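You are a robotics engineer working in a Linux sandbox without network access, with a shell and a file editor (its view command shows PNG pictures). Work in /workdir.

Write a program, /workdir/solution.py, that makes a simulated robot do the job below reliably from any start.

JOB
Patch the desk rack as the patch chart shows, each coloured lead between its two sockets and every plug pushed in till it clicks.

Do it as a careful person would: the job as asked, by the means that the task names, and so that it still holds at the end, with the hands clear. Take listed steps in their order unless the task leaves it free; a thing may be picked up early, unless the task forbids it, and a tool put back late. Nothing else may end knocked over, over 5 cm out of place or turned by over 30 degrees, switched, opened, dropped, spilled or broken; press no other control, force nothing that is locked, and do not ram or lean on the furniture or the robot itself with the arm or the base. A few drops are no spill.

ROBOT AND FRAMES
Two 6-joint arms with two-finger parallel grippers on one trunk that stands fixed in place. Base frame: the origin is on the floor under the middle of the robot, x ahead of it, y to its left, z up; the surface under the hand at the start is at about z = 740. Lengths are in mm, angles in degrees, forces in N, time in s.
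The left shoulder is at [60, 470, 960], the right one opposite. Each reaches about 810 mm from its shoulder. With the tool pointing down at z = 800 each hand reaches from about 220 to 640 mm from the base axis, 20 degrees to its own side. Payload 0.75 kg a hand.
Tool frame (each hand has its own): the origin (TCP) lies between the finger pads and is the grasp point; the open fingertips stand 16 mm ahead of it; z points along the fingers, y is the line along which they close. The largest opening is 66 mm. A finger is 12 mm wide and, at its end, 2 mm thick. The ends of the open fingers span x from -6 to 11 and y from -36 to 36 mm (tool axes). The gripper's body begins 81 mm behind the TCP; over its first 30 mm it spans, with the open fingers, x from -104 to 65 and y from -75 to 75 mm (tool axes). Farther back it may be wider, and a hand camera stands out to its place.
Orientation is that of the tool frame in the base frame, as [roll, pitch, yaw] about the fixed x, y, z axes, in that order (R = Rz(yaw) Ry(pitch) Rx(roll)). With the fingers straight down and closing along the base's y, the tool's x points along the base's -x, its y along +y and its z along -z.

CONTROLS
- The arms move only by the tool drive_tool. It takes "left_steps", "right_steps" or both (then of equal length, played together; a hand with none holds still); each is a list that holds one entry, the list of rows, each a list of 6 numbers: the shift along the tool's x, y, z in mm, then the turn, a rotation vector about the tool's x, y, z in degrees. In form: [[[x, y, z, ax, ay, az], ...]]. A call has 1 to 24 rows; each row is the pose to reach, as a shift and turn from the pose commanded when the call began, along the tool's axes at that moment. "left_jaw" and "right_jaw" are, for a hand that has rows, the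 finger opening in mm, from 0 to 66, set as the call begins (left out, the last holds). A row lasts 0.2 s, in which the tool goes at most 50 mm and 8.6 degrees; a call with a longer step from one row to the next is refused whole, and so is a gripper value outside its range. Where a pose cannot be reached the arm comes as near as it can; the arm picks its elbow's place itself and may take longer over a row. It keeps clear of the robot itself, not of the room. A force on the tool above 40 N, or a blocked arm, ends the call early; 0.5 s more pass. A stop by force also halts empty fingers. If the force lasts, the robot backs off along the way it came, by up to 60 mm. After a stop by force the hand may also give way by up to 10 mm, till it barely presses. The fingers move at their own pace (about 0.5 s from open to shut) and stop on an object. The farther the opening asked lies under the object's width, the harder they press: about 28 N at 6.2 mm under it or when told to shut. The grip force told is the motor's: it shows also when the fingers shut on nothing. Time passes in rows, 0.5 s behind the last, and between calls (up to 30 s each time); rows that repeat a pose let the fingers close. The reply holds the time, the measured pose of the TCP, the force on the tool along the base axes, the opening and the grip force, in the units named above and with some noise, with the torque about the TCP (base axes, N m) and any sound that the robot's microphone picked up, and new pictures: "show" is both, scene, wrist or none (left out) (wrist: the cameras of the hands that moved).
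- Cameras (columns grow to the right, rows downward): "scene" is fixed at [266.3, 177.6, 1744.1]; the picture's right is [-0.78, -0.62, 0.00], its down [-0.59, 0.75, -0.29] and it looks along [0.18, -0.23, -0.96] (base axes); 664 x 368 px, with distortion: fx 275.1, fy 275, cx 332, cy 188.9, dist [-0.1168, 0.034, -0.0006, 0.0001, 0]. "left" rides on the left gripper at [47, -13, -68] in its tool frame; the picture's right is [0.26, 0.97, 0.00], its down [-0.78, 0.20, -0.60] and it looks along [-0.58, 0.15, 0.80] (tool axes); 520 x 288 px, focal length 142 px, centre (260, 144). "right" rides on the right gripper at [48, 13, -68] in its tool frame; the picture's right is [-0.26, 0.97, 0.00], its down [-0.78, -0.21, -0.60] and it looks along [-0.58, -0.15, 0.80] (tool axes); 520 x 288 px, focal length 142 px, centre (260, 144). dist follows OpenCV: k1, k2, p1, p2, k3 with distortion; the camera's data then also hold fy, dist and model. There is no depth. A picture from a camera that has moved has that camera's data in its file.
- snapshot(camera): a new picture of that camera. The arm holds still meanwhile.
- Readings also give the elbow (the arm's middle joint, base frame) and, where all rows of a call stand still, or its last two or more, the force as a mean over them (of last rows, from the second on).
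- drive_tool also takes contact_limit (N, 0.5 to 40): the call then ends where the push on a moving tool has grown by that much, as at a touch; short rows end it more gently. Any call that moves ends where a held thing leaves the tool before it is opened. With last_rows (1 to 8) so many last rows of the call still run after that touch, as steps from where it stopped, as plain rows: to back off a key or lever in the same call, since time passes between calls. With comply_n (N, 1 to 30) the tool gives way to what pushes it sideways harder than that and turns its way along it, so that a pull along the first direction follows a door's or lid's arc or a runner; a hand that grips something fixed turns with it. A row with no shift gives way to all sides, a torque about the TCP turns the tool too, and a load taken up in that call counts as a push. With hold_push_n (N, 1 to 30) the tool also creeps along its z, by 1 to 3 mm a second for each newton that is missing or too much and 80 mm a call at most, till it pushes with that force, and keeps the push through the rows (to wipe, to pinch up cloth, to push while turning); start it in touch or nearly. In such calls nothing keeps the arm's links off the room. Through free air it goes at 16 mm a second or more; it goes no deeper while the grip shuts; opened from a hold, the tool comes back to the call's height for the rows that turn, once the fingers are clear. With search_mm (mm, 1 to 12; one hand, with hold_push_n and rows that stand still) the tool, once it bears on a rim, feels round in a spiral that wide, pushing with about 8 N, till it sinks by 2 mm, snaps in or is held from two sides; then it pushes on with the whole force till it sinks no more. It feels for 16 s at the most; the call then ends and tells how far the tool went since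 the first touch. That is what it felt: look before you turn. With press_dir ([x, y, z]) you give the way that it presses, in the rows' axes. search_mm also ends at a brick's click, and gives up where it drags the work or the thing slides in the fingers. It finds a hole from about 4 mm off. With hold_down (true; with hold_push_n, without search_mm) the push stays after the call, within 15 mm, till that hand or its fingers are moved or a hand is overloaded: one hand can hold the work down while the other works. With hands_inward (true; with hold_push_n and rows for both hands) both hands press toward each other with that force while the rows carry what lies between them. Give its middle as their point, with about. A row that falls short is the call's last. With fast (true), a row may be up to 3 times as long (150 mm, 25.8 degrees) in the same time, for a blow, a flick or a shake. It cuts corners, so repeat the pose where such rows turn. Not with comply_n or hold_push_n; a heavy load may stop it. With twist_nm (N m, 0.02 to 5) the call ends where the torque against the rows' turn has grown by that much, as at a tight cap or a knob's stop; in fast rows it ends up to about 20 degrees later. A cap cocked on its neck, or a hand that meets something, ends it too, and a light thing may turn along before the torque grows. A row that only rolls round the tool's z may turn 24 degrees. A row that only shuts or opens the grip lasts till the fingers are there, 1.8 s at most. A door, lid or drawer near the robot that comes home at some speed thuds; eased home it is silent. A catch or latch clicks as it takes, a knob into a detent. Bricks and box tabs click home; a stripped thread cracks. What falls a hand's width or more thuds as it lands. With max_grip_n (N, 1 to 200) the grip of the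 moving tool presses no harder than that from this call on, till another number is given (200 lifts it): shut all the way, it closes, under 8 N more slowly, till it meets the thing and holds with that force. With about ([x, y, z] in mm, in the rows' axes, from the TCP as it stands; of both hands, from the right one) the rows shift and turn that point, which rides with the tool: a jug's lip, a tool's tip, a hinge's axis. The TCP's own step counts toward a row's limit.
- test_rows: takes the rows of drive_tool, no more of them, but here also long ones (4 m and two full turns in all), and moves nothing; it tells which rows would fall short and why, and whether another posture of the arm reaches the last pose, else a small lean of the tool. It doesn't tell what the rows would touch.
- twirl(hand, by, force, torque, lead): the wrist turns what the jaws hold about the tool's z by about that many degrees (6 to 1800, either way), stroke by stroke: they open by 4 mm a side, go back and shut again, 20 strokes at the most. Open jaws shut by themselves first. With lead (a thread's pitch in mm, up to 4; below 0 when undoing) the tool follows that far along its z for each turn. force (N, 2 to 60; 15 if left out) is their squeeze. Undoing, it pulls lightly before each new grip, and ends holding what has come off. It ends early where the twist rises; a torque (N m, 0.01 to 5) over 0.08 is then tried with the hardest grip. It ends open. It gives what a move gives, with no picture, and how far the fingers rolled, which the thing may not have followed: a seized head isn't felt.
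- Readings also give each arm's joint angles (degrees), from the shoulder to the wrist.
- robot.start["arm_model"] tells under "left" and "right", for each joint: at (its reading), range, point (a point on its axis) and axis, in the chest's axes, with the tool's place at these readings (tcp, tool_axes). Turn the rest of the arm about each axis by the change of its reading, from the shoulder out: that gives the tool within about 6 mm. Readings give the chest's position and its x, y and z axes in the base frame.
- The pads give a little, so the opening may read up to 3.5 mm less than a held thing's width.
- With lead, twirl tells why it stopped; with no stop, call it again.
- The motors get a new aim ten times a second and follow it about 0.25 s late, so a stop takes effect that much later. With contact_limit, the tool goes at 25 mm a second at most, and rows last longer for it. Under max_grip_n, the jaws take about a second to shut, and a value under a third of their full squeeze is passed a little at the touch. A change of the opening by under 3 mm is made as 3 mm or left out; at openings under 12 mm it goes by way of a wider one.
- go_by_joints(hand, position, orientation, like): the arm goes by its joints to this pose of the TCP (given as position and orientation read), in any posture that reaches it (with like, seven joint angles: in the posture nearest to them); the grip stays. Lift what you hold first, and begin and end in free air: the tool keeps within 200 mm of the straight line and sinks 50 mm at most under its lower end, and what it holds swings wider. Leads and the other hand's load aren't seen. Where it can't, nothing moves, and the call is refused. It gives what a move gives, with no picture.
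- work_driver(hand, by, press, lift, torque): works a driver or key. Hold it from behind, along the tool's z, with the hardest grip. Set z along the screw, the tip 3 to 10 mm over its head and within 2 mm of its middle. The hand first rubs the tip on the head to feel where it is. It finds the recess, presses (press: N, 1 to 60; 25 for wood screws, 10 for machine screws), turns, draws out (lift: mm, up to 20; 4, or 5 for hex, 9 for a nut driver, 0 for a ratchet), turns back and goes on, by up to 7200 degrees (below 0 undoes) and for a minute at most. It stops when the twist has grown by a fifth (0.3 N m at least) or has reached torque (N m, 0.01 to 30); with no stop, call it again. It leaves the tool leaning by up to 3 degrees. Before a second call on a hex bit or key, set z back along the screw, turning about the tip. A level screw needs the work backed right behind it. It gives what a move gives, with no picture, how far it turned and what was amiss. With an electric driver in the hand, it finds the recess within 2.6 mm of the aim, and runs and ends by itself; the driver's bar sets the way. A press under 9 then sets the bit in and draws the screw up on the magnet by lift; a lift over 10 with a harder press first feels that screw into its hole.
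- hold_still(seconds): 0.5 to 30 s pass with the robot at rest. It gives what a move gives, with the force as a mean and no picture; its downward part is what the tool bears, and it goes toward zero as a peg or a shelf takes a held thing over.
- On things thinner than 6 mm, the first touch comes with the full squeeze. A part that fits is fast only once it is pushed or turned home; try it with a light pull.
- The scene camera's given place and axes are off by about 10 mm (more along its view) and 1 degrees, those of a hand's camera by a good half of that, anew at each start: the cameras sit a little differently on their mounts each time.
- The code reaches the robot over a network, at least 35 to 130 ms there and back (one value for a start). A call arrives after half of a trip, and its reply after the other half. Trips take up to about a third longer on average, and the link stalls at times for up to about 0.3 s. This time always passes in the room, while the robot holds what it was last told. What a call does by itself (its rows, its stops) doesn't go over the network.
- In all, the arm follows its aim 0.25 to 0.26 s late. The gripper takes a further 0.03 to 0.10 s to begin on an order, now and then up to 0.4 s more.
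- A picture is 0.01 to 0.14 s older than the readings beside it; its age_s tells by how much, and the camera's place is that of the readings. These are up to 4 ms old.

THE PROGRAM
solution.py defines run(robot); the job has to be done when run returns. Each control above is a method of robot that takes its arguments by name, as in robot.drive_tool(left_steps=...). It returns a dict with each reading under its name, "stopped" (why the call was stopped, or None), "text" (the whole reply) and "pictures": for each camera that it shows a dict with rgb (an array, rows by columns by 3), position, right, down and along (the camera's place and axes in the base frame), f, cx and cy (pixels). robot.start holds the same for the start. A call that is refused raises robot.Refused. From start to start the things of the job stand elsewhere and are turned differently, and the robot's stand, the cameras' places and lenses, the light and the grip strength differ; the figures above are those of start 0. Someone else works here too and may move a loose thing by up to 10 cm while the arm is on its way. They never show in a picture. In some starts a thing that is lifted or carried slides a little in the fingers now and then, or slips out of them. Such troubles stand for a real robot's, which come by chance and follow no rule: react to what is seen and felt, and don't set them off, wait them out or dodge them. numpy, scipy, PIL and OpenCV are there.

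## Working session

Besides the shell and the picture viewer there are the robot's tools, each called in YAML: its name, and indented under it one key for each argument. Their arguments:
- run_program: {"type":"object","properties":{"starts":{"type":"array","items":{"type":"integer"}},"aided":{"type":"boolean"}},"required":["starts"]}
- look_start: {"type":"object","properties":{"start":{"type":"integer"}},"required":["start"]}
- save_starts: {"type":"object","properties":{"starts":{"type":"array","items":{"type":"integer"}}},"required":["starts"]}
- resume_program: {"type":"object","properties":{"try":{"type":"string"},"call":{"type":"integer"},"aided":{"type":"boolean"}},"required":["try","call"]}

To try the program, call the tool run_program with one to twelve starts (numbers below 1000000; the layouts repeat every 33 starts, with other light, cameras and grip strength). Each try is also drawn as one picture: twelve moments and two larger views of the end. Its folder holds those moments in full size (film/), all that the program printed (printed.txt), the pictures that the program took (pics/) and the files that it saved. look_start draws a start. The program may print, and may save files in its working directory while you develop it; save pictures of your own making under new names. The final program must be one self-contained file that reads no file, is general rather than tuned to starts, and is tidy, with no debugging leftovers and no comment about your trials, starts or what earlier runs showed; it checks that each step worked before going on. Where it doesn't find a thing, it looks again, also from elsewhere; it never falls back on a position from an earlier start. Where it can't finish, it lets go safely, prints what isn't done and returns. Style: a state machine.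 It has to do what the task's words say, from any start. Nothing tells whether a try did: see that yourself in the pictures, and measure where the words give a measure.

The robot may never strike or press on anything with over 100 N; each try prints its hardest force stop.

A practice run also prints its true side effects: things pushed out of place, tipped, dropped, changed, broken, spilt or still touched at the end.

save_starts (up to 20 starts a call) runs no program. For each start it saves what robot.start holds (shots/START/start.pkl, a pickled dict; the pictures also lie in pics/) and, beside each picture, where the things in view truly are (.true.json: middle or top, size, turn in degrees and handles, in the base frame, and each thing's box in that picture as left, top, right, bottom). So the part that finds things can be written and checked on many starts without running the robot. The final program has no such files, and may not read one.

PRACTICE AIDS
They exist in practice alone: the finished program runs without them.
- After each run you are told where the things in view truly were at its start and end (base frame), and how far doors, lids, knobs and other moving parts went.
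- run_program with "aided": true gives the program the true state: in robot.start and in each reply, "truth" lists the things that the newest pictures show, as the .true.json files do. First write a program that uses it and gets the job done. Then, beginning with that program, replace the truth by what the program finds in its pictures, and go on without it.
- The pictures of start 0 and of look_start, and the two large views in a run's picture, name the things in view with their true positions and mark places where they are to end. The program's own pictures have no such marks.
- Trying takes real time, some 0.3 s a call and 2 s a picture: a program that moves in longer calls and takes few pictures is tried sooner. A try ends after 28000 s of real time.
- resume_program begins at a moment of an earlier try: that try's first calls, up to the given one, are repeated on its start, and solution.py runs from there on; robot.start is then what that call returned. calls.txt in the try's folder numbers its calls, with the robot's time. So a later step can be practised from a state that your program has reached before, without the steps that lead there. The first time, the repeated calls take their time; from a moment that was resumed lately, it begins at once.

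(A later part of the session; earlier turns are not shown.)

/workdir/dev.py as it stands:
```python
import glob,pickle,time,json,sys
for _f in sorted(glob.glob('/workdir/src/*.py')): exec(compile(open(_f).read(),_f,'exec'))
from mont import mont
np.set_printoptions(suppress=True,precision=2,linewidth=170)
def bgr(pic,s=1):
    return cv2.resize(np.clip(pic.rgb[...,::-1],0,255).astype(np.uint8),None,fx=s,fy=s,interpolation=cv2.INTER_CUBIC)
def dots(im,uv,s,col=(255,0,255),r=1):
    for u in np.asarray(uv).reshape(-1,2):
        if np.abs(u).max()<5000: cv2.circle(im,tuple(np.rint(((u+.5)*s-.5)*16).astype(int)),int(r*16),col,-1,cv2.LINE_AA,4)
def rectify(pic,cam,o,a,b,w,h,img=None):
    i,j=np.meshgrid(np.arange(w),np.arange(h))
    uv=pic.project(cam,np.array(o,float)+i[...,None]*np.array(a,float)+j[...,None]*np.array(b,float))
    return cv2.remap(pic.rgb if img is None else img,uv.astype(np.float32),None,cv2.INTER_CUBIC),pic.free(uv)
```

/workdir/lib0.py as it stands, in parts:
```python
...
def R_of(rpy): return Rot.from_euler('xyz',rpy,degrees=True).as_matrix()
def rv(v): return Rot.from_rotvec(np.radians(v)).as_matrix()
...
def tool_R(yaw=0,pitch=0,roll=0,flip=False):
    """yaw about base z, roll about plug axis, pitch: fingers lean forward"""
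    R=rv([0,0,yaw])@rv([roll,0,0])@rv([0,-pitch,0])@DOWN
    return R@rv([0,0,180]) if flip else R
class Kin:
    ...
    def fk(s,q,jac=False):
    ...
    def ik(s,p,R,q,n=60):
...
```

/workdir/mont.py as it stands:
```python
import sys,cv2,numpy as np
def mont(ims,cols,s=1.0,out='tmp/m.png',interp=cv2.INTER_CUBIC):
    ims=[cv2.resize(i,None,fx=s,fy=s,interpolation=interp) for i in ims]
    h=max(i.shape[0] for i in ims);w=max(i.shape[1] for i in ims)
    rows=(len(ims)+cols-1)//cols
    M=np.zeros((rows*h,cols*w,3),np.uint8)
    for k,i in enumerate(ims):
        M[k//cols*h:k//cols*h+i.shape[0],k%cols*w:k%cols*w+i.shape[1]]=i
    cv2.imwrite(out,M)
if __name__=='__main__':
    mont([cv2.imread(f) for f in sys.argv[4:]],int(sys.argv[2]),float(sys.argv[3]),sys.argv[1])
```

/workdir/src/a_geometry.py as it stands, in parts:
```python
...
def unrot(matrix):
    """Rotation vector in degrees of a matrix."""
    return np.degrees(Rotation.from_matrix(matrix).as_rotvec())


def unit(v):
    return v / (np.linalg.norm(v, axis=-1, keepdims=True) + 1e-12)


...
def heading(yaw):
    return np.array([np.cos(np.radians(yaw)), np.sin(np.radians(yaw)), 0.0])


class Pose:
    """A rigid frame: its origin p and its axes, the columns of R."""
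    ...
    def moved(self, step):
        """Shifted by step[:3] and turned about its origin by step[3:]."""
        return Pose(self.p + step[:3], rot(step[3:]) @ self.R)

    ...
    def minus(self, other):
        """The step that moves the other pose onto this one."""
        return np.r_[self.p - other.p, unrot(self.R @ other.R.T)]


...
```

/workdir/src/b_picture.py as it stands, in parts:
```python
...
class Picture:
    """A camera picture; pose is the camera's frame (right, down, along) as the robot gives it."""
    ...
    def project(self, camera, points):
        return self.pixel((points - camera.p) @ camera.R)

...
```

View /workdir/tmp/a.png

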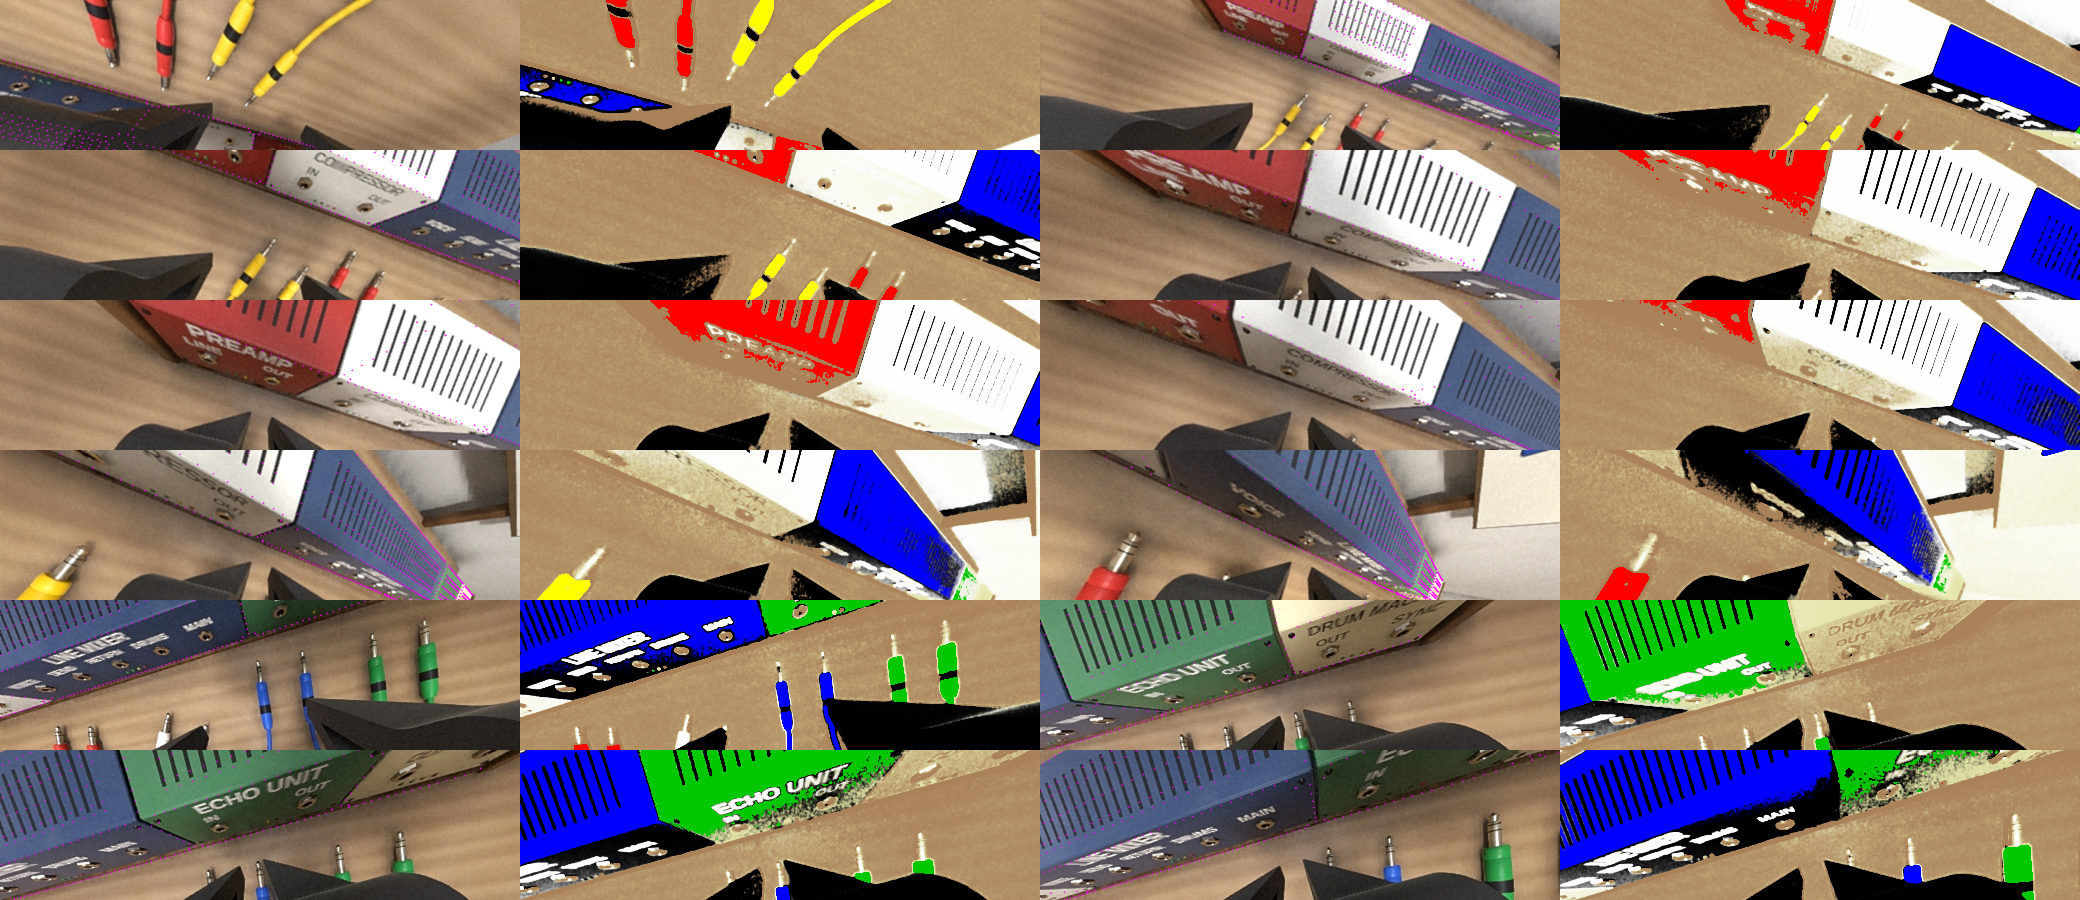

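```bash
cd /workdir; cat > v3.py <<'E'
from dev import *
L=pickle.load(open('runs/005_start0/log.pkl','rb'))
ims=[]
for i,k in((17,'left'),(19,'left'),(65,'right'),(69,'right')):
    a=L[i]['rep']['pictures'][k]['rgb'][80:200,150:370,::-1]
    a=(255*(a/255.)**0.55).astype(np.uint8)
    a=cv2.resize(a,None,fx=4,fy=4,interpolation=cv2.INTER_CUBIC); ims.append(a)
    print(L[i]['rep'][k+'_gripper_width'])
mont(ims,2,1,'tmp/a.png')
E
python3 v3.py
```

```text
66.0
13.9
66.0
14.3
```

View /workdir/tmp/a.png

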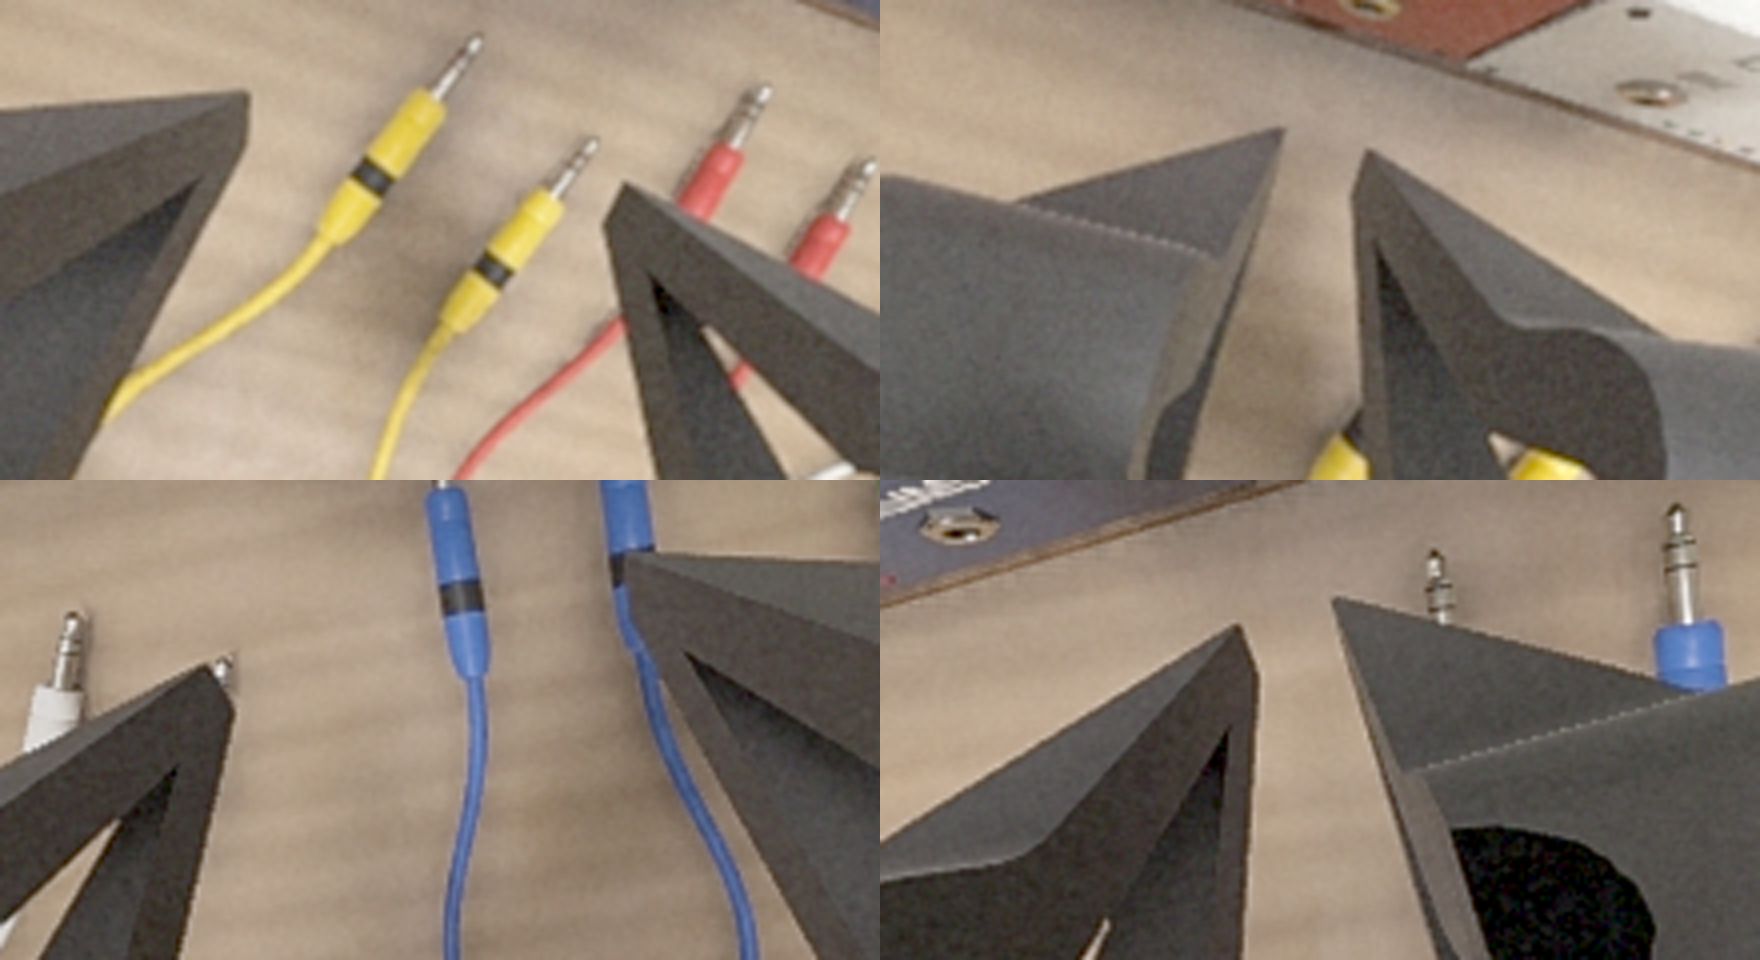

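```bash
cd /workdir; cat > f0.py <<'E'
from dev import *
from lib0 import R_of
L=pickle.load(open('runs/005_start0/log.pkl','rb'))
M={}
for h in HANDS:
    ps=[];Rs=[]
    for s in range(33):
        d=pickle.load(open(f'shots/{s}/start.pkl','rb'))
        m=Pose(d[h+'_position'],R_of(d[h+'_orientation'])).inv()@Picture(d['pictures'][h]).pose
        ps.append(m.p);Rs.append(m.R)
    M[h]=Pose(np.mean(ps,0),Rotation.from_matrix(Rs).mean().as_matrix()); print(h,M[h].p,np.std(ps,0),unrot(M[h].R),M[h].R.T*100)
# hand-picked silhouette points: (picture, finger sign, edge, u, v) in the enlarged crops
P={(17,'left',66):[(-1,'A',247,92),(-1,'B',248,143),(1,'A',627,183),(1,'B',605,228),(-1,'far',68,478),(1,'far',657,478),(-1,'out',0,111),(1,'out',880,312)],
(19,'left',14):[(-1,'A',404,128),(1,'A',488,150),(1,'B',472,200),(1,'far',487,400),(-1,'out',150,200),(1,'out',785,335),(-1,'far',308,478)],
(65,'right',66):[(-1,'A',210,182),(-1,'B',235,228),(1,'A',630,72),(1,'B',635,122),(-1,'far',177,478),(1,'far',820,478),(-1,'out',0,302),(1,'out',880,82)],
(69,'right',14.3):[(-1,'A',360,143),(-1,'B',379,200),(1,'A',453,117),(-1,'far',364,478),(-1,'out',0,365),(1,'out',770,207),(1,'near',556,478)]}
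pics={k:Picture(L[k[0]]['rep']['pictures'][k[1]]) for k in P}
def res(x):
    a,b,zt,k,k2,m=x[:6];r=[]
    for key,obs in P.items():
        cam=M[key[1]].moved(x[6:12] if key[1]=='left' else x[12:18]); w=key[2]/2
        for s,e,u,v in obs:
            uv=np.array([u/4+149.5,v/4+79.5]); A=np.array([a,s*w,zt]);B=np.array([-b,s*w,zt])
            pr=lambda p:pics[key].project(cam,p)
            if e in 'AB': r+=list(pr(A if e=='A' else B)-uv)
            else:
                p0,d={'far':(B,[-k,0,-1]),'near':(A,[k2,0,-1]),'out':(A,[k2,s*m,-1])}[e]
                t=unit(pr(p0+np.array(d))-pr(p0)); q=uv-pr(p0); r.append(t[0]*q[1]-t[1]*q[0])
    return np.r_[r,x[6:]/np.tile([3,3,3,.5,.5,.5],2)*.3]
o=least_squares(res,np.r_[6,6,16,.25,.25,.5,np.zeros(12)]); print(o.x,o.fun)
E
python3 f0.py
```

```text
left [ 47.49 -12.6  -67.21] [0.34 0.22 0.34] [-31.17 -24.    72.44] [[ 25.58  96.67   0.  ]
 [-77.55  20.53 -59.7 ]
 [-57.71  15.27  80.22]]
right [ 47.63  12.56 -68.51] [0.21 0.24 0.2 ] [-25.71 -33.37 100.8 ] [[-25.6   96.67  -0.03]
 [-77.55 -20.56 -59.69]
 [-57.71 -15.26  80.23]]
[10.65 -1.68 16.96  0.17  0.26  0.31  1.88  5.2  -5.11  1.99  0.93  1.51 -2.   -5.88  5.13 -4.02 -0.65 -2.35] [ 0.34  0.76 -0.41  0.45  0.33  0.23  0.73 -0.52 -0.99  0.97 -1.63  0.98  0.24  0.92 -0.64  0.13 -0.09 -1.17 -6.24 -0.05 -1.65  6.19 -1.61 -0.35 -1.58 -0.21 -0.86  1.94
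 -1.8   3.2  -0.89  2.3  -5.05 -0.98  0.92 -0.14  0.26 -1.97  0.56  0.9   7.83  2.63  1.47 -2.25  0.19  0.52 -0.51  1.19  0.56  0.91 -0.2  -0.59  0.51 -2.41 -0.39 -1.41]
```

```bash
cd /workdir; cat > k3.py <<'E'
from lib0 import *
np.set_printoptions(suppress=True,precision=2,linewidth=170,formatter={'float':lambda v:f'{v:6.2f}'})
L=pickle.load(open('runs/005_start0/log.pkl','rb'))
d=L[0]['rep']
for h in('right',):
  K=Kin(d['arm_model'][h],d['chest position'],d['chest axes'])
  prev=None
  for e in L:
    r=e['rep']; q=np.array(r[h+'_joint angles'])[[0,1,3,4,5,6]]
    pm=np.array(r[h+'_position']);Rm=R_of(r[h+'_orientation'])
    qm,_=K.ik(pm,Rm,q); qc,_=K.ik(*e['cmd'][h],q)
    if prev is not None and (np.abs(qc-prev).max()>.01 or '0, 0, 0' in e['tag']): print(f"{e['tag']:16}",'dq',qm-qc,'move',qc-prev)
    prev=qc
E
python3 k3.py
```

```text
park             dq [ -0.32   1.02  -0.59   0.60   0.24  -0.35] move [-27.00 -25.01  34.88  -0.05 -10.51 -26.90]
small[0, 0, 0]   dq [ -0.65   0.30  -0.05   0.77  -0.13  -0.52] move [  0.00   0.00   0.00   0.00   0.00   0.00]
small[0, 0, 0]   dq [ -0.64   0.27  -0.04   0.77  -0.11  -0.51] move [  0.00   0.00   0.00   0.00   0.00   0.00]
a                dq [ -0.15  -0.86   0.74   0.29   0.47  -0.32] move [ 33.10  31.30 -26.44 -16.97 -17.54  40.04]
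chart            dq [ -0.13  -0.84  -0.23   0.37  -0.28  -0.39] move [  7.56   3.96  20.05 -80.34  -8.79  73.18]
chart2           dq [ -0.16  -0.74  -0.44   0.44  -0.73  -0.38] move [  1.48   1.46   2.23 -17.67  16.15  12.53]
a                dq [  0.34   0.77  -0.30   0.42  -0.11   0.39] move [-43.99 -12.80  34.72 -48.84 -19.43  33.06]
front            dq [  1.40  -3.50   1.56   2.73  -2.36  -1.60] move [ -2.28  20.14 -11.61  -4.34   8.10   3.52]
front            dq [  1.04  -2.40   0.69   2.98  -1.00  -2.31] move [ 15.11   1.53  -5.29  18.23  -1.97  -6.44]
front            dq [  0.79  -2.07   0.28   3.28  -0.44  -3.06] move [ 12.11   3.13  -9.33  16.83  -2.11  -9.12]
front            dq [  0.49  -1.31  -0.19   2.88   0.20  -3.10] move [  9.16   4.91 -12.86  15.30  -1.06 -11.51]
front            dq [  0.31  -0.66  -0.66   2.28   0.28  -2.88] move [  6.84   6.96 -16.56  13.97   0.45 -13.44]
a                dq [  0.56   2.33  -2.65   1.15   2.05  -1.86] move [  3.45 -33.43  17.42  40.54  -5.16 -37.50]
a                dq [  1.28   0.04  -1.71  -1.04   1.87   2.03] move [-18.64   3.72 -20.50  63.31  28.65 -60.45]
a                dq [  1.13   0.31  -1.97  -0.69   2.10   2.09] move [  0.01   0.01  -0.01  -0.07  -0.00 -89.97]
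a                dq [  1.12   0.32  -1.99  -0.69   2.27   2.18] move [  0.01  -0.02   0.03   0.01  -0.07 -89.00]
top              dq [  1.00   1.80  -2.66   0.54   3.65  -0.01] move [  9.90 -11.05  21.17 -30.36 -26.88  26.29]
top              dq [  0.57  -0.06  -1.39   0.49   2.47  -0.52] move [  8.66  17.62 -15.74  -2.75   2.49  10.05]
top              dq [  1.28   1.13  -1.75   1.31   3.17  -0.37] move [-14.07  -1.78  14.51  -5.55 -17.13  -3.09]
work             dq [  1.16  -2.68   0.73   0.13   2.47   0.89] move [-34.69   0.73  12.66   6.98 -25.20 -34.09]
work             dq [  0.96  -1.83   0.43   2.35   2.20  -1.51] move [ 12.39   2.41  -4.72 -13.14   6.63  23.36]
work             dq [  0.63  -1.50  -0.04   1.78   2.25  -1.68] move [ 10.67   4.40  -8.66   1.81   7.92   6.59]
work             dq [  0.70  -1.02   0.01   0.21   2.08   0.01] move [  7.82   5.54 -10.90   5.83   5.27   1.53]
work             dq [  0.83  -0.61  -0.23  -1.69   2.59   2.02] move [  4.15   4.94  -8.46   9.19  -5.10   0.43]
small            dq [  1.01   1.39  -1.19   0.92   2.11  -0.20] move [ -2.00  -5.75  10.01 -12.47   8.00   3.02]
small[0, 0, -2]  dq [  1.00   1.03  -0.96   0.56   2.44  -0.13] move [ -0.00   0.25   0.02  -0.30  -0.20   0.34]
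small[0, 0, -2]  dq [  0.99   0.75  -0.97   0.68   2.67  -0.24] move [ -0.00   0.25   0.01  -0.30  -0.20   0.35]
small[0, 0, -2]  dq [  0.97   0.52  -1.00   0.81   2.83  -0.46] move [ -0.00   0.26   0.01  -0.30  -0.20   0.35]
small[0, 0, 2]   dq [  0.87   0.75  -0.99   0.76   2.58  -0.34] move [  0.00  -0.26  -0.01   0.30   0.20  -0.35]
small[0, 0, 2]   dq [  0.88   0.99  -0.99   0.66   2.43  -0.17] move [  0.00  -0.25  -0.01   0.30   0.20  -0.35]
small[0, 0, 2]   dq [  0.88   1.21  -0.95   0.50   2.36   0.06] move [  0.00  -0.25  -0.01   0.30   0.20  -0.34]
small[0, 0, 2]   dq [  0.88   1.21  -0.90   0.49   2.18  -0.00] move [  0.00  -0.25  -0.02   0.29   0.21  -0.34]
small[0, 0, 2]   dq [  0.86   1.27  -0.90   0.66   2.32  -0.23] move [ -0.00  -0.25  -0.02   0.29   0.21  -0.34]
small[0, 0, 2]   dq [  0.89   1.38  -0.83   0.59   2.33  -0.09] move [  0.00  -0.25  -0.02   0.29   0.21  -0.34]
small[0, 0, 2]   dq [  0.88   1.43  -0.95   0.55   2.52  -0.00] move [  0.00  -0.25  -0.03   0.28   0.21  -0.33]
small[0, 0, 0]   dq [  0.88   1.41  -0.99   0.61   2.57  -0.07] move [ -0.00   0.00  -0.00   0.00   0.00  -0.00]
small[0, 0, 0]   dq [  0.85   1.36  -0.93   0.65   2.44  -0.13] move [  0.00   0.00   0.00   0.00   0.00   0.00]
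small[5, 0, 0]   dq [  0.91   0.81  -0.70   0.45   2.45  -0.01] move [ -0.43   0.53  -1.04   0.65   0.19  -1.09]
small[5, 0, 0]   dq [  1.02   0.26  -0.66   0.32   2.49   0.20] move [ -0.42   0.54  -1.06   0.65   0.21  -1.08]
small[5, 0, 0]   dq [  0.93  -0.28  -0.79   0.45   2.47  -0.01] move [ -0.41   0.55  -1.08   0.65   0.22  -1.08]
small[5, 0, 0]   dq [  1.02  -0.71  -0.67   0.23   2.51   0.23] move [ -0.41   0.56  -1.09   0.65   0.24  -1.07]
small[0, 2, 0]   dq [  0.82  -0.67  -0.81   0.40   2.45  -0.02] move [  0.19   0.19  -0.37   0.10   0.23   0.02]
small[0, 2, 0]   dq [  0.65  -0.65  -0.61   0.16   2.33   0.18] move [  0.19   0.19  -0.37   0.10   0.23   0.02]
small[0, 2, 0]   dq [  0.64  -0.66  -0.69   0.27   2.36  -0.03] move [  0.19   0.19  -0.37   0.10   0.24   0.02]
small[0, -2, 0]  dq [  0.83  -0.45  -1.10   0.39   2.62  -0.03] move [ -0.19  -0.19   0.37  -0.10  -0.24  -0.02]
small[0, -2, 0]  dq [  0.83  -0.28  -1.35   0.40   2.76   0.11] move [ -0.19  -0.19   0.37  -0.10  -0.23  -0.02]
small[0, -2, 0]  dq [  0.93  -0.08  -1.31   0.40   2.83   0.19] move [ -0.19  -0.19   0.37  -0.10  -0.23  -0.03]
small[-5, 0, 0]  dq [  0.58   0.49  -1.38   0.48   2.88  -0.21] move [  0.41  -0.56   1.09  -0.65  -0.24   1.07]
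small[-5, 0, 0]  dq [  0.61   1.06  -1.22   0.55   2.76  -0.18] move [  0.41  -0.55   1.08  -0.65  -0.22   1.08]
small[-5, 0, 0]  dq [  0.57   1.41  -1.34   0.65   2.81  -0.41] move [  0.42  -0.54   1.06  -0.65  -0.21   1.08]
park             dq [  3.21  -0.18  -1.64  -2.08   2.71   4.19] move [-16.79 -54.76  38.40  27.78  16.13 -40.97]
```

```bash
cd /workdir; sed -i "s/for h in('right',)/for h in('left',)/" k3.py; python3 k3.py | cut -c1-130| grep -v "small\[0, 0, 0\]" | awk 'NR<23 || NR%2==0'; python3 -c "
import pickle
L=pickle.load(open('runs/005_start0/log.pkl','rb'))
keys=set()
for i,e in enumerate(L):
    for l in e['rep']['text'].split('\n'):
        k=l.split(':')[0]
        if k not in keys: keys.add(k); print(i,l) if i else 0
for i in (52,53,54): print(L[i]['rep']['right_joint angles'],L[i]['rep']['time'],L[i]['rep']['right_position'],L[i]['cmd']['right'][0])
"
```

```text
a                dq [  0.18   1.49  -0.68   0.57   0.43  -0.29] move [ -7.38 -14.19  31.12 -17.00 -30.45  -0.44]
chart            dq [ -0.07  -0.92  -0.54   1.13  -0.14  -0.52] move [  7.58   3.95  20.06 -80.35  -8.78  73.23]
chart2           dq [ -0.01  -0.75  -0.62   0.91  -0.39  -0.40] move [  1.49   1.46   2.23 -17.67  16.16  12.54]
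a                dq [  0.39   1.03  -0.43   0.40   0.00   0.54] move [-22.69  -8.54  26.33 -20.74 -18.43  19.96]
front            dq [  0.51  -0.44   0.21   0.34  -0.43   0.63] move [ -5.16  18.05 -10.51  -9.89   4.55   8.16]
front            dq [ -0.04  -0.43   0.05  -0.00  -0.07   0.74] move [ 11.34   3.56 -10.23  16.45  -1.92  -9.76]
front            dq [  0.01  -0.56  -0.15   0.34  -0.13   0.10] move [  8.52   5.38 -13.72  14.94  -0.71 -12.00]
front            dq [ -0.10  -0.39  -0.32   0.28  -0.35  -0.07] move [  6.37   7.55 -17.64  13.70   0.87 -13.91]
front            dq [ -0.12  -0.79   0.45   0.06  -0.26   0.20] move [  4.84  11.04 -24.22  13.21   2.89 -16.79]
a                dq [  0.21   1.13  -0.58   0.02   0.10   0.09] move [ -2.82 -46.62  46.47  24.03  -8.44 -17.09]
a                dq [  0.19  -1.03   0.74   0.18  -0.62  -0.16] move [-18.66   3.74 -20.52  63.31  28.66 -60.47]
a                dq [ -0.01  -0.69   0.32   0.44  -0.22   0.28] move [  0.01  -0.01   0.02  -0.06  -0.01 -89.97]
a                dq [ -0.03  -0.62   0.26   0.42  -0.24   0.35] move [ -0.01  -0.02   0.03   0.01  -0.07 -89.01]
top              dq [ -0.28   0.97  -0.45   0.64   0.29  -0.39] move [  9.90 -11.07  21.17 -30.34 -26.88  26.29]
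top              dq [ -0.02  -1.03   0.41   0.24   0.25  -0.18] move [  8.67  17.62 -15.70  -2.77   2.47  10.09]
top              dq [  0.49   0.51  -0.58   0.49   0.33   0.43] move [-14.08  -1.77  14.48  -5.54 -17.12  -3.12]
work             dq [  0.37  -0.80  -0.20   1.14  -0.19  -0.37] move [-19.46   4.08   6.10  -6.24 -16.67  -8.37]
work             dq [ -0.36  -0.71   0.54   0.30  -0.75  -0.55] move [ 10.20   4.87  -9.59   2.95   8.12   4.93]
work             dq [ -0.02  -0.61   0.03   0.91   0.19  -0.85] move [  6.55   5.22 -10.09   7.15   1.91   0.91]
work             dq [ -0.12  -0.56  -0.21   1.03   0.50  -0.83] move [  4.06   5.36  -8.88   9.02  -5.16   0.48]
work             dq [ -0.09  -0.23  -0.46   0.62   0.53  -0.46] move [  3.74   7.26 -11.35   8.79  -4.89   0.16]
small            dq [  0.26   1.51  -0.56   0.83  -0.42  -0.18] move [ -6.72 -14.52  23.73 -23.48  14.21   2.75]
small[0, 0, -2]  dq [  0.14   0.88  -0.44   1.29   0.16  -1.11] move [  0.00   0.25   0.01  -0.30  -0.20   0.35]
small[0, 0, 2]   dq [  0.10   0.85  -0.36   0.99  -0.14  -0.69] move [ -0.00  -0.26  -0.01   0.30   0.20  -0.35]
small[0, 0, 2]   dq [  0.10   1.31  -0.33   0.92  -0.29  -0.56] move [ -0.00  -0.25  -0.02   0.30   0.20  -0.34]
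small[0, 0, 2]   dq [  0.11   1.35  -0.21   0.69  -0.30  -0.31] move [ -0.00  -0.25  -0.02   0.29   0.21  -0.34]
small[0, 0, 2]   dq [  0.11   1.58  -0.22   0.85  -0.15  -0.45] move [ -0.00  -0.25  -0.03   0.29   0.21  -0.33]
small[5, 0, 0]   dq [  0.29   0.44   0.12   0.81  -0.08  -0.34] move [ -0.42   0.54  -1.06   0.65   0.21  -1.08]
small[5, 0, 0]   dq [  0.35  -0.73   0.36   0.71  -0.19  -0.25] move [ -0.41   0.56  -1.09   0.65   0.24  -1.07]
small[0, 2, 0]   dq [  0.25  -0.31  -0.45   1.06   0.17  -0.57] move [ -0.20  -0.18   0.36  -0.10  -0.23  -0.03]
small[0, -2, 0]  dq [  0.06  -0.31  -0.26   0.96  -0.07  -0.59] move [  0.20   0.18  -0.36   0.10   0.23   0.03]
small[0, -2, 0]  dq [ -0.11  -0.66   0.14   0.93  -0.13  -0.78] move [  0.19   0.19  -0.36   0.10   0.23   0.03]
small[-5, 0, 0]  dq [ -0.13   0.48  -0.44   1.07   0.12  -0.84] move [  0.41  -0.55   1.07  -0.65  -0.22   1.08]
park             dq [  0.01   0.76  -0.11   0.94  -0.96  -0.63] move [-16.86 -54.77  38.33  27.84  16.20 -41.09]
1 right joints allow a turn about the tool's z of: [160.0, -180.0]
2 left joints allow a turn about the tool's z of: [230.0, -120.0]
6 left_mean force: [-3.45, 1.4, 3.95]
6 right_mean force: [3.85, 1.62, 0.92]
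54 right hand out of reach, approached as far as the arm can: row 3 (row 3: joint 6 at its end (1 is at the shoulder); short by 10.0 mm and 1.0 degrees)
[56.6, 22.2, 0.0, 111.9, -114.4, 66.5, 139.9] 69.6 [471.5, -149.7, 1006.0] [ 470. -150. 1000.]
[13.0, 10.9, 0.0, 146.7, -163.5, 47.7, 173.8] 72.0 [470.5, -418.4, 895.6] [ 470. -420.  900.]
[11.8, 26.8, 0.0, 137.0, -165.4, 53.6, 175.3] 73.1 [513.5, -416.5, 842.7] [ 520. -420.  830.]
```

```bash
cd /workdir; cat > k4.py <<'E'
from lib0 import *
import cv2
np.set_printoptions(suppress=True,precision=2,linewidth=170)
D=[];T=[]
for run in('004','005'):
  L=pickle.load(open(f'runs/{run}_start0/log.pkl','rb'))
  d=L[0]['rep'];h='left'
  K=Kin(d['arm_model'][h],d['chest position'],d['chest axes'])
  for e in L[:50]:
    r=e['rep']; q=np.array(r[h+'_joint angles'])[[0,1,3,4,5,6]]
    pm=np.array(r[h+'_position']);Rm=R_of(r[h+'_orientation'])
    qm,_=K.ik(pm,Rm,q); qc,_=K.ik(*e['cmd'][h],q)
    J=K.fk(qm,True)[2]
    tau=J[:3].T@np.array(r[h+'_ft_force'])*180/np.pi/1000+J[3:].T@np.array(r[h+'_moment'])
    D.append(qm-qc);T.append(tau)
D=np.array(D);T=np.array(T)
for j in range(6):
    a=np.polyfit(T[:,j],D[:,j],1); print(j,'deg/Nm,offset',a,'resid',np.std(D[:,j]-np.polyval(a,T[:,j])).round(2),'corr',np.corrcoef(T[:,j],D[:,j])[0,1].round(2),'tau range',np.percentile(T[:,j],[3,50,97]))
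print(np.corrcoef(np.c_[T,D].T)[:6,6:])
E
python3 k4.py
```

```text
0 deg/Nm,offset [0.11 0.07] resid 0.18 corr 0.33 tau range [-1.21  0.03  0.76]
1 deg/Nm,offset [0.71 0.09] resid 0.61 corr 0.72 tau range [-1.42  0.09  1.78]
2 deg/Nm,offset [ 0.2  -0.18] resid 0.25 corr 0.73 tau range [-2.04 -0.13  2.2 ]
3 deg/Nm,offset [-1.15  0.71] resid 0.41 corr -0.43 tau range [-0.27 -0.01  0.44]
4 deg/Nm,offset [-0.05 -0.07] resid 0.34 corr -0.11 tau range [-1.52 -0.09  1.3 ]
5 deg/Nm,offset [ 0.17 -0.34] resid 0.45 corr 0.01 tau range [-0.07 -0.01  0.08]
[[ 0.33  0.47 -0.4   0.21  0.21 -0.16]
 [ 0.28  0.72  0.07 -0.02  0.04 -0.04]
 [ 0.06 -0.5   0.73 -0.29 -0.11  0.18]
 [ 0.14 -0.29  0.6  -0.43 -0.12  0.37]
 [-0.13 -0.77  0.64 -0.23 -0.11  0.16]
 [-0.01 -0.07 -0.36  0.26  0.08  0.01]]
```

```bash
cd /workdir; cat >> k4.py <<'E'
from scipy.optimize import least_squares
Js=[];F=[]
for run in('004','005'):
  L=pickle.load(open(f'runs/{run}_start0/log.pkl','rb'))
  for e in L[:50]:
    r=e['rep']; q=np.array(r[h+'_joint angles'])[[0,1,3,4,5,6]]
    J=K.fk(q,True)[2]; J[:3]*=180/np.pi/1000; Js.append(J); F.append(np.r_[r[h+'_ft_force'],r[h+'_moment']])
Js=np.array(Js);F=np.array(F)
for lam in (1e-3,1,3,10,30):
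  def res(x):
    tau=(D-x[6:])*x[:6]; o=[]
    for J,t,f in zip(Js,tau,F):
        W=np.linalg.lstsq(np.vstack([J.T,np.diag([0,0,0,lam,lam,lam])]),np.r_[t,np.zeros(6)],rcond=None)[0]; o.append(W[:3]-f[:3])
    return np.ravel(o)
  o=least_squares(res,np.r_[np.ones(6),np.zeros(6)]); print(lam,o.x,np.std(o.fun),np.std(F[:,:3]))
E
python3 k4.py | tail -5
```

```text
0.001 [ 0.91  1.28  1.3   0.43 -0.69 -0.18  0.46  0.21 -0.06  0.47  0.03  1.79] 1.6535784413161034 3.3791146070152385
1 [     0.98      1.33      2.59      0.        1.17      0.        1.38      0.24     -0.09 -10163.23      0.2   -5023.06] 1.7200970965068645 3.3791146070152385
3 [     1.1       1.28      3.34      0.        1.44     -2.94      0.61      0.36     -0.22 -15152.54      0.51     -0.49] 1.7580516924424823 3.3791146070152385
10 [     1.09      1.27      3.43      0.        1.41    -31.39      0.55      0.35     -0.24 -14616.75      0.53     -0.32] 1.7749385512134128 3.3791146070152385
30 [    0.9      1.27     3.41     0.       1.39     0.17     0.7      0.39    -0.25 -2278.46     0.57  -661.21] 1.7795308349577426 3.3791146070152385
```

```bash
cd /workdir; cat > k5.py <<'E'
from lib0 import *
def aik(p,R,side=1):
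    # left arm, analytic; returns joints for the j6>0 branch
    w=p-200*R[:,2]-[60,470,960]
    j1=np.degrees(np.arctan2(-w[1],w[0])); r=np.hypot(*w[:2]); d=np.linalg.norm(w)
    if d>605: return None
    a=np.degrees(np.arccos((305.9**2+d*d-300**2)/(2*305.9*d))); el=np.degrees(np.arctan2(w[2],r))
    up=el+a; bend=180-np.degrees(np.arccos((305.9**2+300**2-d*d)/(2*305.9*300)))
    fore=up-bend
    Rf=rv([0,0,-j1])@rv([0,-fore,0]); z=Rf.T@R[:,2]
    j6=np.degrees(np.arccos(z[0])); j5=-np.degrees(np.arctan2(z[1],-z[2]))
    M=(Rf@rv([-j5,0,0])@rv([0,j6,0])).T@R
    j7=np.degrees(np.arctan2(M[1,0],M[2,0]))
    return np.array([j1,90-up-11.3,bend+11.3,j5,j6,j7])
if __name__=='__main__':
  print(aik(np.array([508.5,194.3,805]),tool_R(0,30,0,True)), 'ref 38 33.9 97.4 -37.9 29 -111.6')
  for pitch in (30,20):
    for yaw in (-60,-30,-15,0,15,30,60):
        print('pitch',pitch,'yaw',yaw)
        for x in (350,420,490):
            s=f'{x}: '
            for y in (340,250,150,50,-50,-100):
                q=aik(np.array([x,y,754.]),tool_R(yaw,pitch,0,True))
                s+=' '*20+'|' if q is None else f'{q[2]:4.0f}{q[3]:5.0f}{q[4]:4.0f}{q[5]:6.0f} |'
            print(s)
    break
E
python3 k5.py
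```

```text
[ 38.34768799  34.09188409  96.85668399 -37.99619881  30.25949317
  68.42500018] ref 38 33.9 97.4 -37.9 29 -111.6
pitch 30 yaw -60
350:  143  103  23  -150 | 137  115  16  -143 | 124  103   8  -117 | 106   20   8   -25 |  81   -1  21     2 |  65   -4  30     6 |
420:  129   79  24  -126 | 123   81  18  -114 | 111   60  13   -80 |  94   24  16   -34 |  68    6  28   -10 |  48    2  38    -4 |
490:  113   60  28  -106 | 108   57  23   -92 |  96   42  21   -65 |  78   22  26   -36 |  47    9  40   -17 |                    |
pitch 30 yaw -30
350:  149  167  19  -175 | 139 -157  13   166 | 123  -91  11   112 | 103  -50  20    76 |  76  -33  33    61 |  57  -27  43    55 |
420:  135  142  11  -154 | 127 -168   5   170 | 112  -57   9    69 |  92  -35  21    54 |  63  -25  36    47 |  39  -21  49    43 |
490:  120   85   8  -100 | 113   25   4   -28 |  99  -19  12    26 |  78  -20  25    34 |  43  -17  44    33 |                    |
pitch 30 yaw -15
350:  148 -159  19   172 | 137 -116  16   144 | 120  -73  20   109 |  98  -49  30    89 |  69  -35  44    76 |  46  -30  55    70 |
420:  135 -161  10   167 | 126 -101  11   119 | 110  -59  19    88 |  88  -41  30    74 |  56  -30  47    64 |                    |
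490:  121 -123   1   125 | 112  -56   9    69 |  97  -41  20    62 |  74  -31  33    58 |  31  -23  56    51 |                    |
pitch 30 yaw 0
350:  146 -126  20   158 | 134  -88  22   133 | 115  -60  30   112 |  92  -44  41    99 |  59  -34  57    88 |  25  -30  72    79 |
420:  134 -114  14   138 | 123  -78  19   113 | 105  -54  29    97 |  82  -40  41    87 |  43  -31  60    77 |                    |
490:  119  -81  11   100 | 109  -59  19    87 |  92  -44  30    80 |  67  -34  44    74 |                    |                    |
pitch 30 yaw 15
350:  142  -97  24   148 | 129  -69  30   130 | 109  -50  39   117 |  84  -39  52   107 |  45  -32  70    97 |                    |
420:  130  -86  21   127 | 118  -63  28   114 |  99  -47  39   105 |  73  -37  53    97 |                    |                    |
490:  116  -68  20   103 | 105  -53  29    97 |  86  -42  41    92 |  57  -34  56    86 |                    |                    |
pitch 30 yaw 30
350:  138  -75  29   141 | 123  -55  37   130 | 103  -42  48   122 |  76  -34  62   115 |                    |                    |
420:  126  -68  29   125 | 112  -52  38   118 |  92  -41  49   112 |  63  -34  65   106 |                    |                    |
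490:  111  -57  30   107 |  99  -47  39   105 |  78  -38  52   101 |  43  -32  70    95 |                    |                    |
pitch 30 yaw 60
350:  126  -46  43   141 | 111  -36  53   138 |  89  -29  66   136 |  55  -24  83   132 |                    |                    |
420:  114  -44  45   130 |  99  -36  56   129 |  76  -30  69   127 |  33  -26  91   122 |                    |                    |
490:   99  -41  49   119 |  84  -35  60   120 |  57  -30  75   118 |                    |                    |                    |
```

```bash
cd /workdir; cat > src/g_kinematics.py <<'E'

# ---------------------------------------------------------------- the arms' kinematics

JOINTS = [0, 1, 3, 4, 5, 6]
FLANGE = np.array([[0.0, 0, 1], [0, 1, 0], [-1, 0, 0]]) @ np.diag([-1.0, -1, 1])


def tool_axes(yaw=0.0, lean=30.0, roll=0.0):
    """Fingers down and leaning forward along the heading, the camera on top, rolled about the heading."""
    return rot(yaw * Z) @ rot(roll * X) @ rot(-lean * Y) @ np.diag([1.0, -1, -1])


class Kinematics:
    """A shoulder that turns and nods, an elbow and a three-axis wrist; the right arm mirrors the left."""

    def __init__(self, start, hand):
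        model = start["arm_model"][hand]
        chest = Pose(start["chest position"], np.array(start["chest axes"]).T)
        shoulder, elbow, wrist, tcp = chest([model["point"][1], model["point"][3], model["point"][5], model["tcp"]])
        self.side = 1.0 if hand == "left" else -1.0
        self.mirror = np.diag([1.0, self.side, 1.0])
        self.shoulder = shoulder
        self.upper, self.fore, self.palm = np.linalg.norm([elbow - shoulder, wrist - elbow, tcp - wrist], axis=1)
        self.crook = np.degrees(np.arccos((elbow - shoulder)[2] / self.upper)) - model["at"][1]
        self.low, self.high = np.array(model["range"])[JOINTS].T

    def chain(self, q):
        """The tool's pose, and each joint's axis and a point on it."""
        turn = rot(-q[0] * Z)
        elbow = self.upper * turn @ rot((q[1] + self.crook) * Y) @ Z
        fore = turn @ rot((q[1] + q[2] - 90) * Y)
        wrist = elbow + self.fore * fore[:, 0]
        twist = fore @ rot(-q[3] * X)
        palm = twist @ rot(q[4] * Y)
        tool = self.mirror @ palm @ rot(-q[5] * X) @ FLANGE @ self.mirror
        axes = self.side * np.array([-Z, turn[:, 1], turn[:, 1], -fore[:, 0], twist[:, 1], -palm[:, 0]]) @ self.mirror
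        points = np.array([0 * Z, 0 * Z, elbow, wrist, wrist, wrist]) @ self.mirror + self.shoulder
        return Pose(points[-1] + self.palm * tool[:, 2], tool), axes, points

    def pose(self, q):
        return self.chain(q)[0]

    def jacobian(self, q, point=None):
        """Shift (mm) of a point on the tool and turn (degrees) for each degree of each joint."""
        pose, axes, points = self.chain(q)
        lever = (pose.p if point is None else point) - points
        return np.vstack([np.radians(np.cross(axes, lever)).T, axes.T])

    def solve(self, pose, bent=1):
        """Joint angles for a pose with the wrist bent to the given side, or None if it is out of reach."""
        wrist = self.mirror @ (pose.p - self.palm * pose.R[:, 2] - self.shoulder)
        span = np.linalg.norm(wrist)
        if span >= self.upper + self.fore:
            return None
        at_shoulder = np.degrees(np.arccos((self.upper ** 2 + span ** 2 - self.fore ** 2) / (2 * self.upper * span)))
        bend = np.degrees(np.arccos((span ** 2 - self.upper ** 2 - self.fore ** 2) / (2 * self.upper * self.fore)))
        q = np.array([np.degrees(np.arctan2(-wrist[1], wrist[0])),
                      np.degrees(np.arccos(wrist[2] / span)) - at_shoulder - self.crook, bend + self.crook, 0, 0, 0])
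        fore = rot(-q[0] * Z) @ rot((q[1] + q[2] - 90) * Y)
        rest = fore.T @ self.mirror @ pose.R @ self.mirror @ FLANGE.T
        q[3] = -np.degrees(np.arctan2(bent * rest[1, 0], -bent * rest[2, 0]))
        q[4] = bent * np.degrees(np.arccos(np.clip(rest[0, 0], -1, 1)))
        last = (rot(-q[3] * X) @ rot(q[4] * Y)).T @ rest
        q[5] = -np.degrees(np.arctan2(last[2, 1], last[1, 1]))
        return q

    def follow(self, pose, q):
        """Joint angles near q for a pose; close to the straight wrist, it gives up a little orientation."""
        start, q = np.array(q, float), np.array(q, float)
        weight = np.array([1, 1, 1, 2, 2, 2.0])
        for _ in range(12):
            jacobian = self.jacobian(q) * weight[:, None]
            error = pose.minus(self.pose(q)) * weight
            step = np.linalg.solve(jacobian.T @ jacobian + 2e-3 * np.eye(6), jacobian.T @ error + 2e-3 * (start - q))
            q = np.clip(q + step * min(1.0, 20.0 / (np.abs(step).max() + 1e-9)), self.low + 3, self.high - 3)
            if np.abs(step).max() < 0.005:
                break
        return q

    def place(self, point, q):
        """Joint angles that bring the TCP to a point with the wrist's angles as in q."""
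        q = np.array(q, float)
        for _ in range(12):
            jacobian = self.jacobian(q)[:3, :3]
            step = np.linalg.solve(jacobian.T @ jacobian + 0.05 * np.eye(3), jacobian.T @ (point - self.pose(q).p))
            q[:3] += step * min(1.0, 15.0 / (np.abs(step).max() + 1e-9))
            q[2] = max(q[2], self.crook + 8)
            if np.abs(step).max() < 0.005:
                break
        return q

E
cat > t2.py <<'E'
from dev import *
from lib0 import R_of
L=pickle.load(open('runs/005_start0/log.pkl','rb'))
for h in HANDS:
    K=Kinematics(L[0]['rep'],h); E=[];Q=[]
    print(K.shoulder,K.upper,K.fore,K.palm,K.crook)
    for e in L:
        r=e['rep']; q=np.array(r[h+'_joint angles'])[JOINTS]; P=Pose(r[h+'_position'],R_of(r[h+'_orientation']))
        E.append(K.pose(q).minus(P)); Q.append(K.solve(P)-q)
    print(np.mean(E,0),np.std(E,0)); print(np.mean(Q,0),np.std(Q,0))
    J=K.jacobian(q); print(np.abs(J-np.stack([K.pose(q+.01*e).minus(K.pose(q))*100 for e in np.eye(6)],1)).max())
import lib0; print(np.abs(tool_axes(10,30,20)-lib0.tool_R(10,30,20,True)).max())
E
python3 t2.py
```

```text
[ 60.  469.8 959.9] 305.842001693685 300.0404306089431 199.82374733749748 11.226664273160228
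[  0.12  -0.33  -0.21 -57.71   1.44 112.67] [  0.2    0.26   0.28  62.01   9.59 111.45]
[ -0.07  -0.05   0.01   0.08   0.06 132.15] [  0.06   0.04   0.06   0.09   0.06 122.04]
0.0004747550502459674
[  60.  -470.2  959.9] 305.89609346966176 299.9524795696812 199.7123431338184 11.237381474392942
[  -0.06   -0.19   -0.     24.04   -0.47 -110.85] [  0.21   0.23   0.23  68.97   4.9  121.36]
[  0.02   0.01  -0.03   0.04   0.01 -44.04] [  0.04   0.04   0.04   0.1    0.06 174.44]
0.0004600429613059731
1.1102230246251565e-16
```

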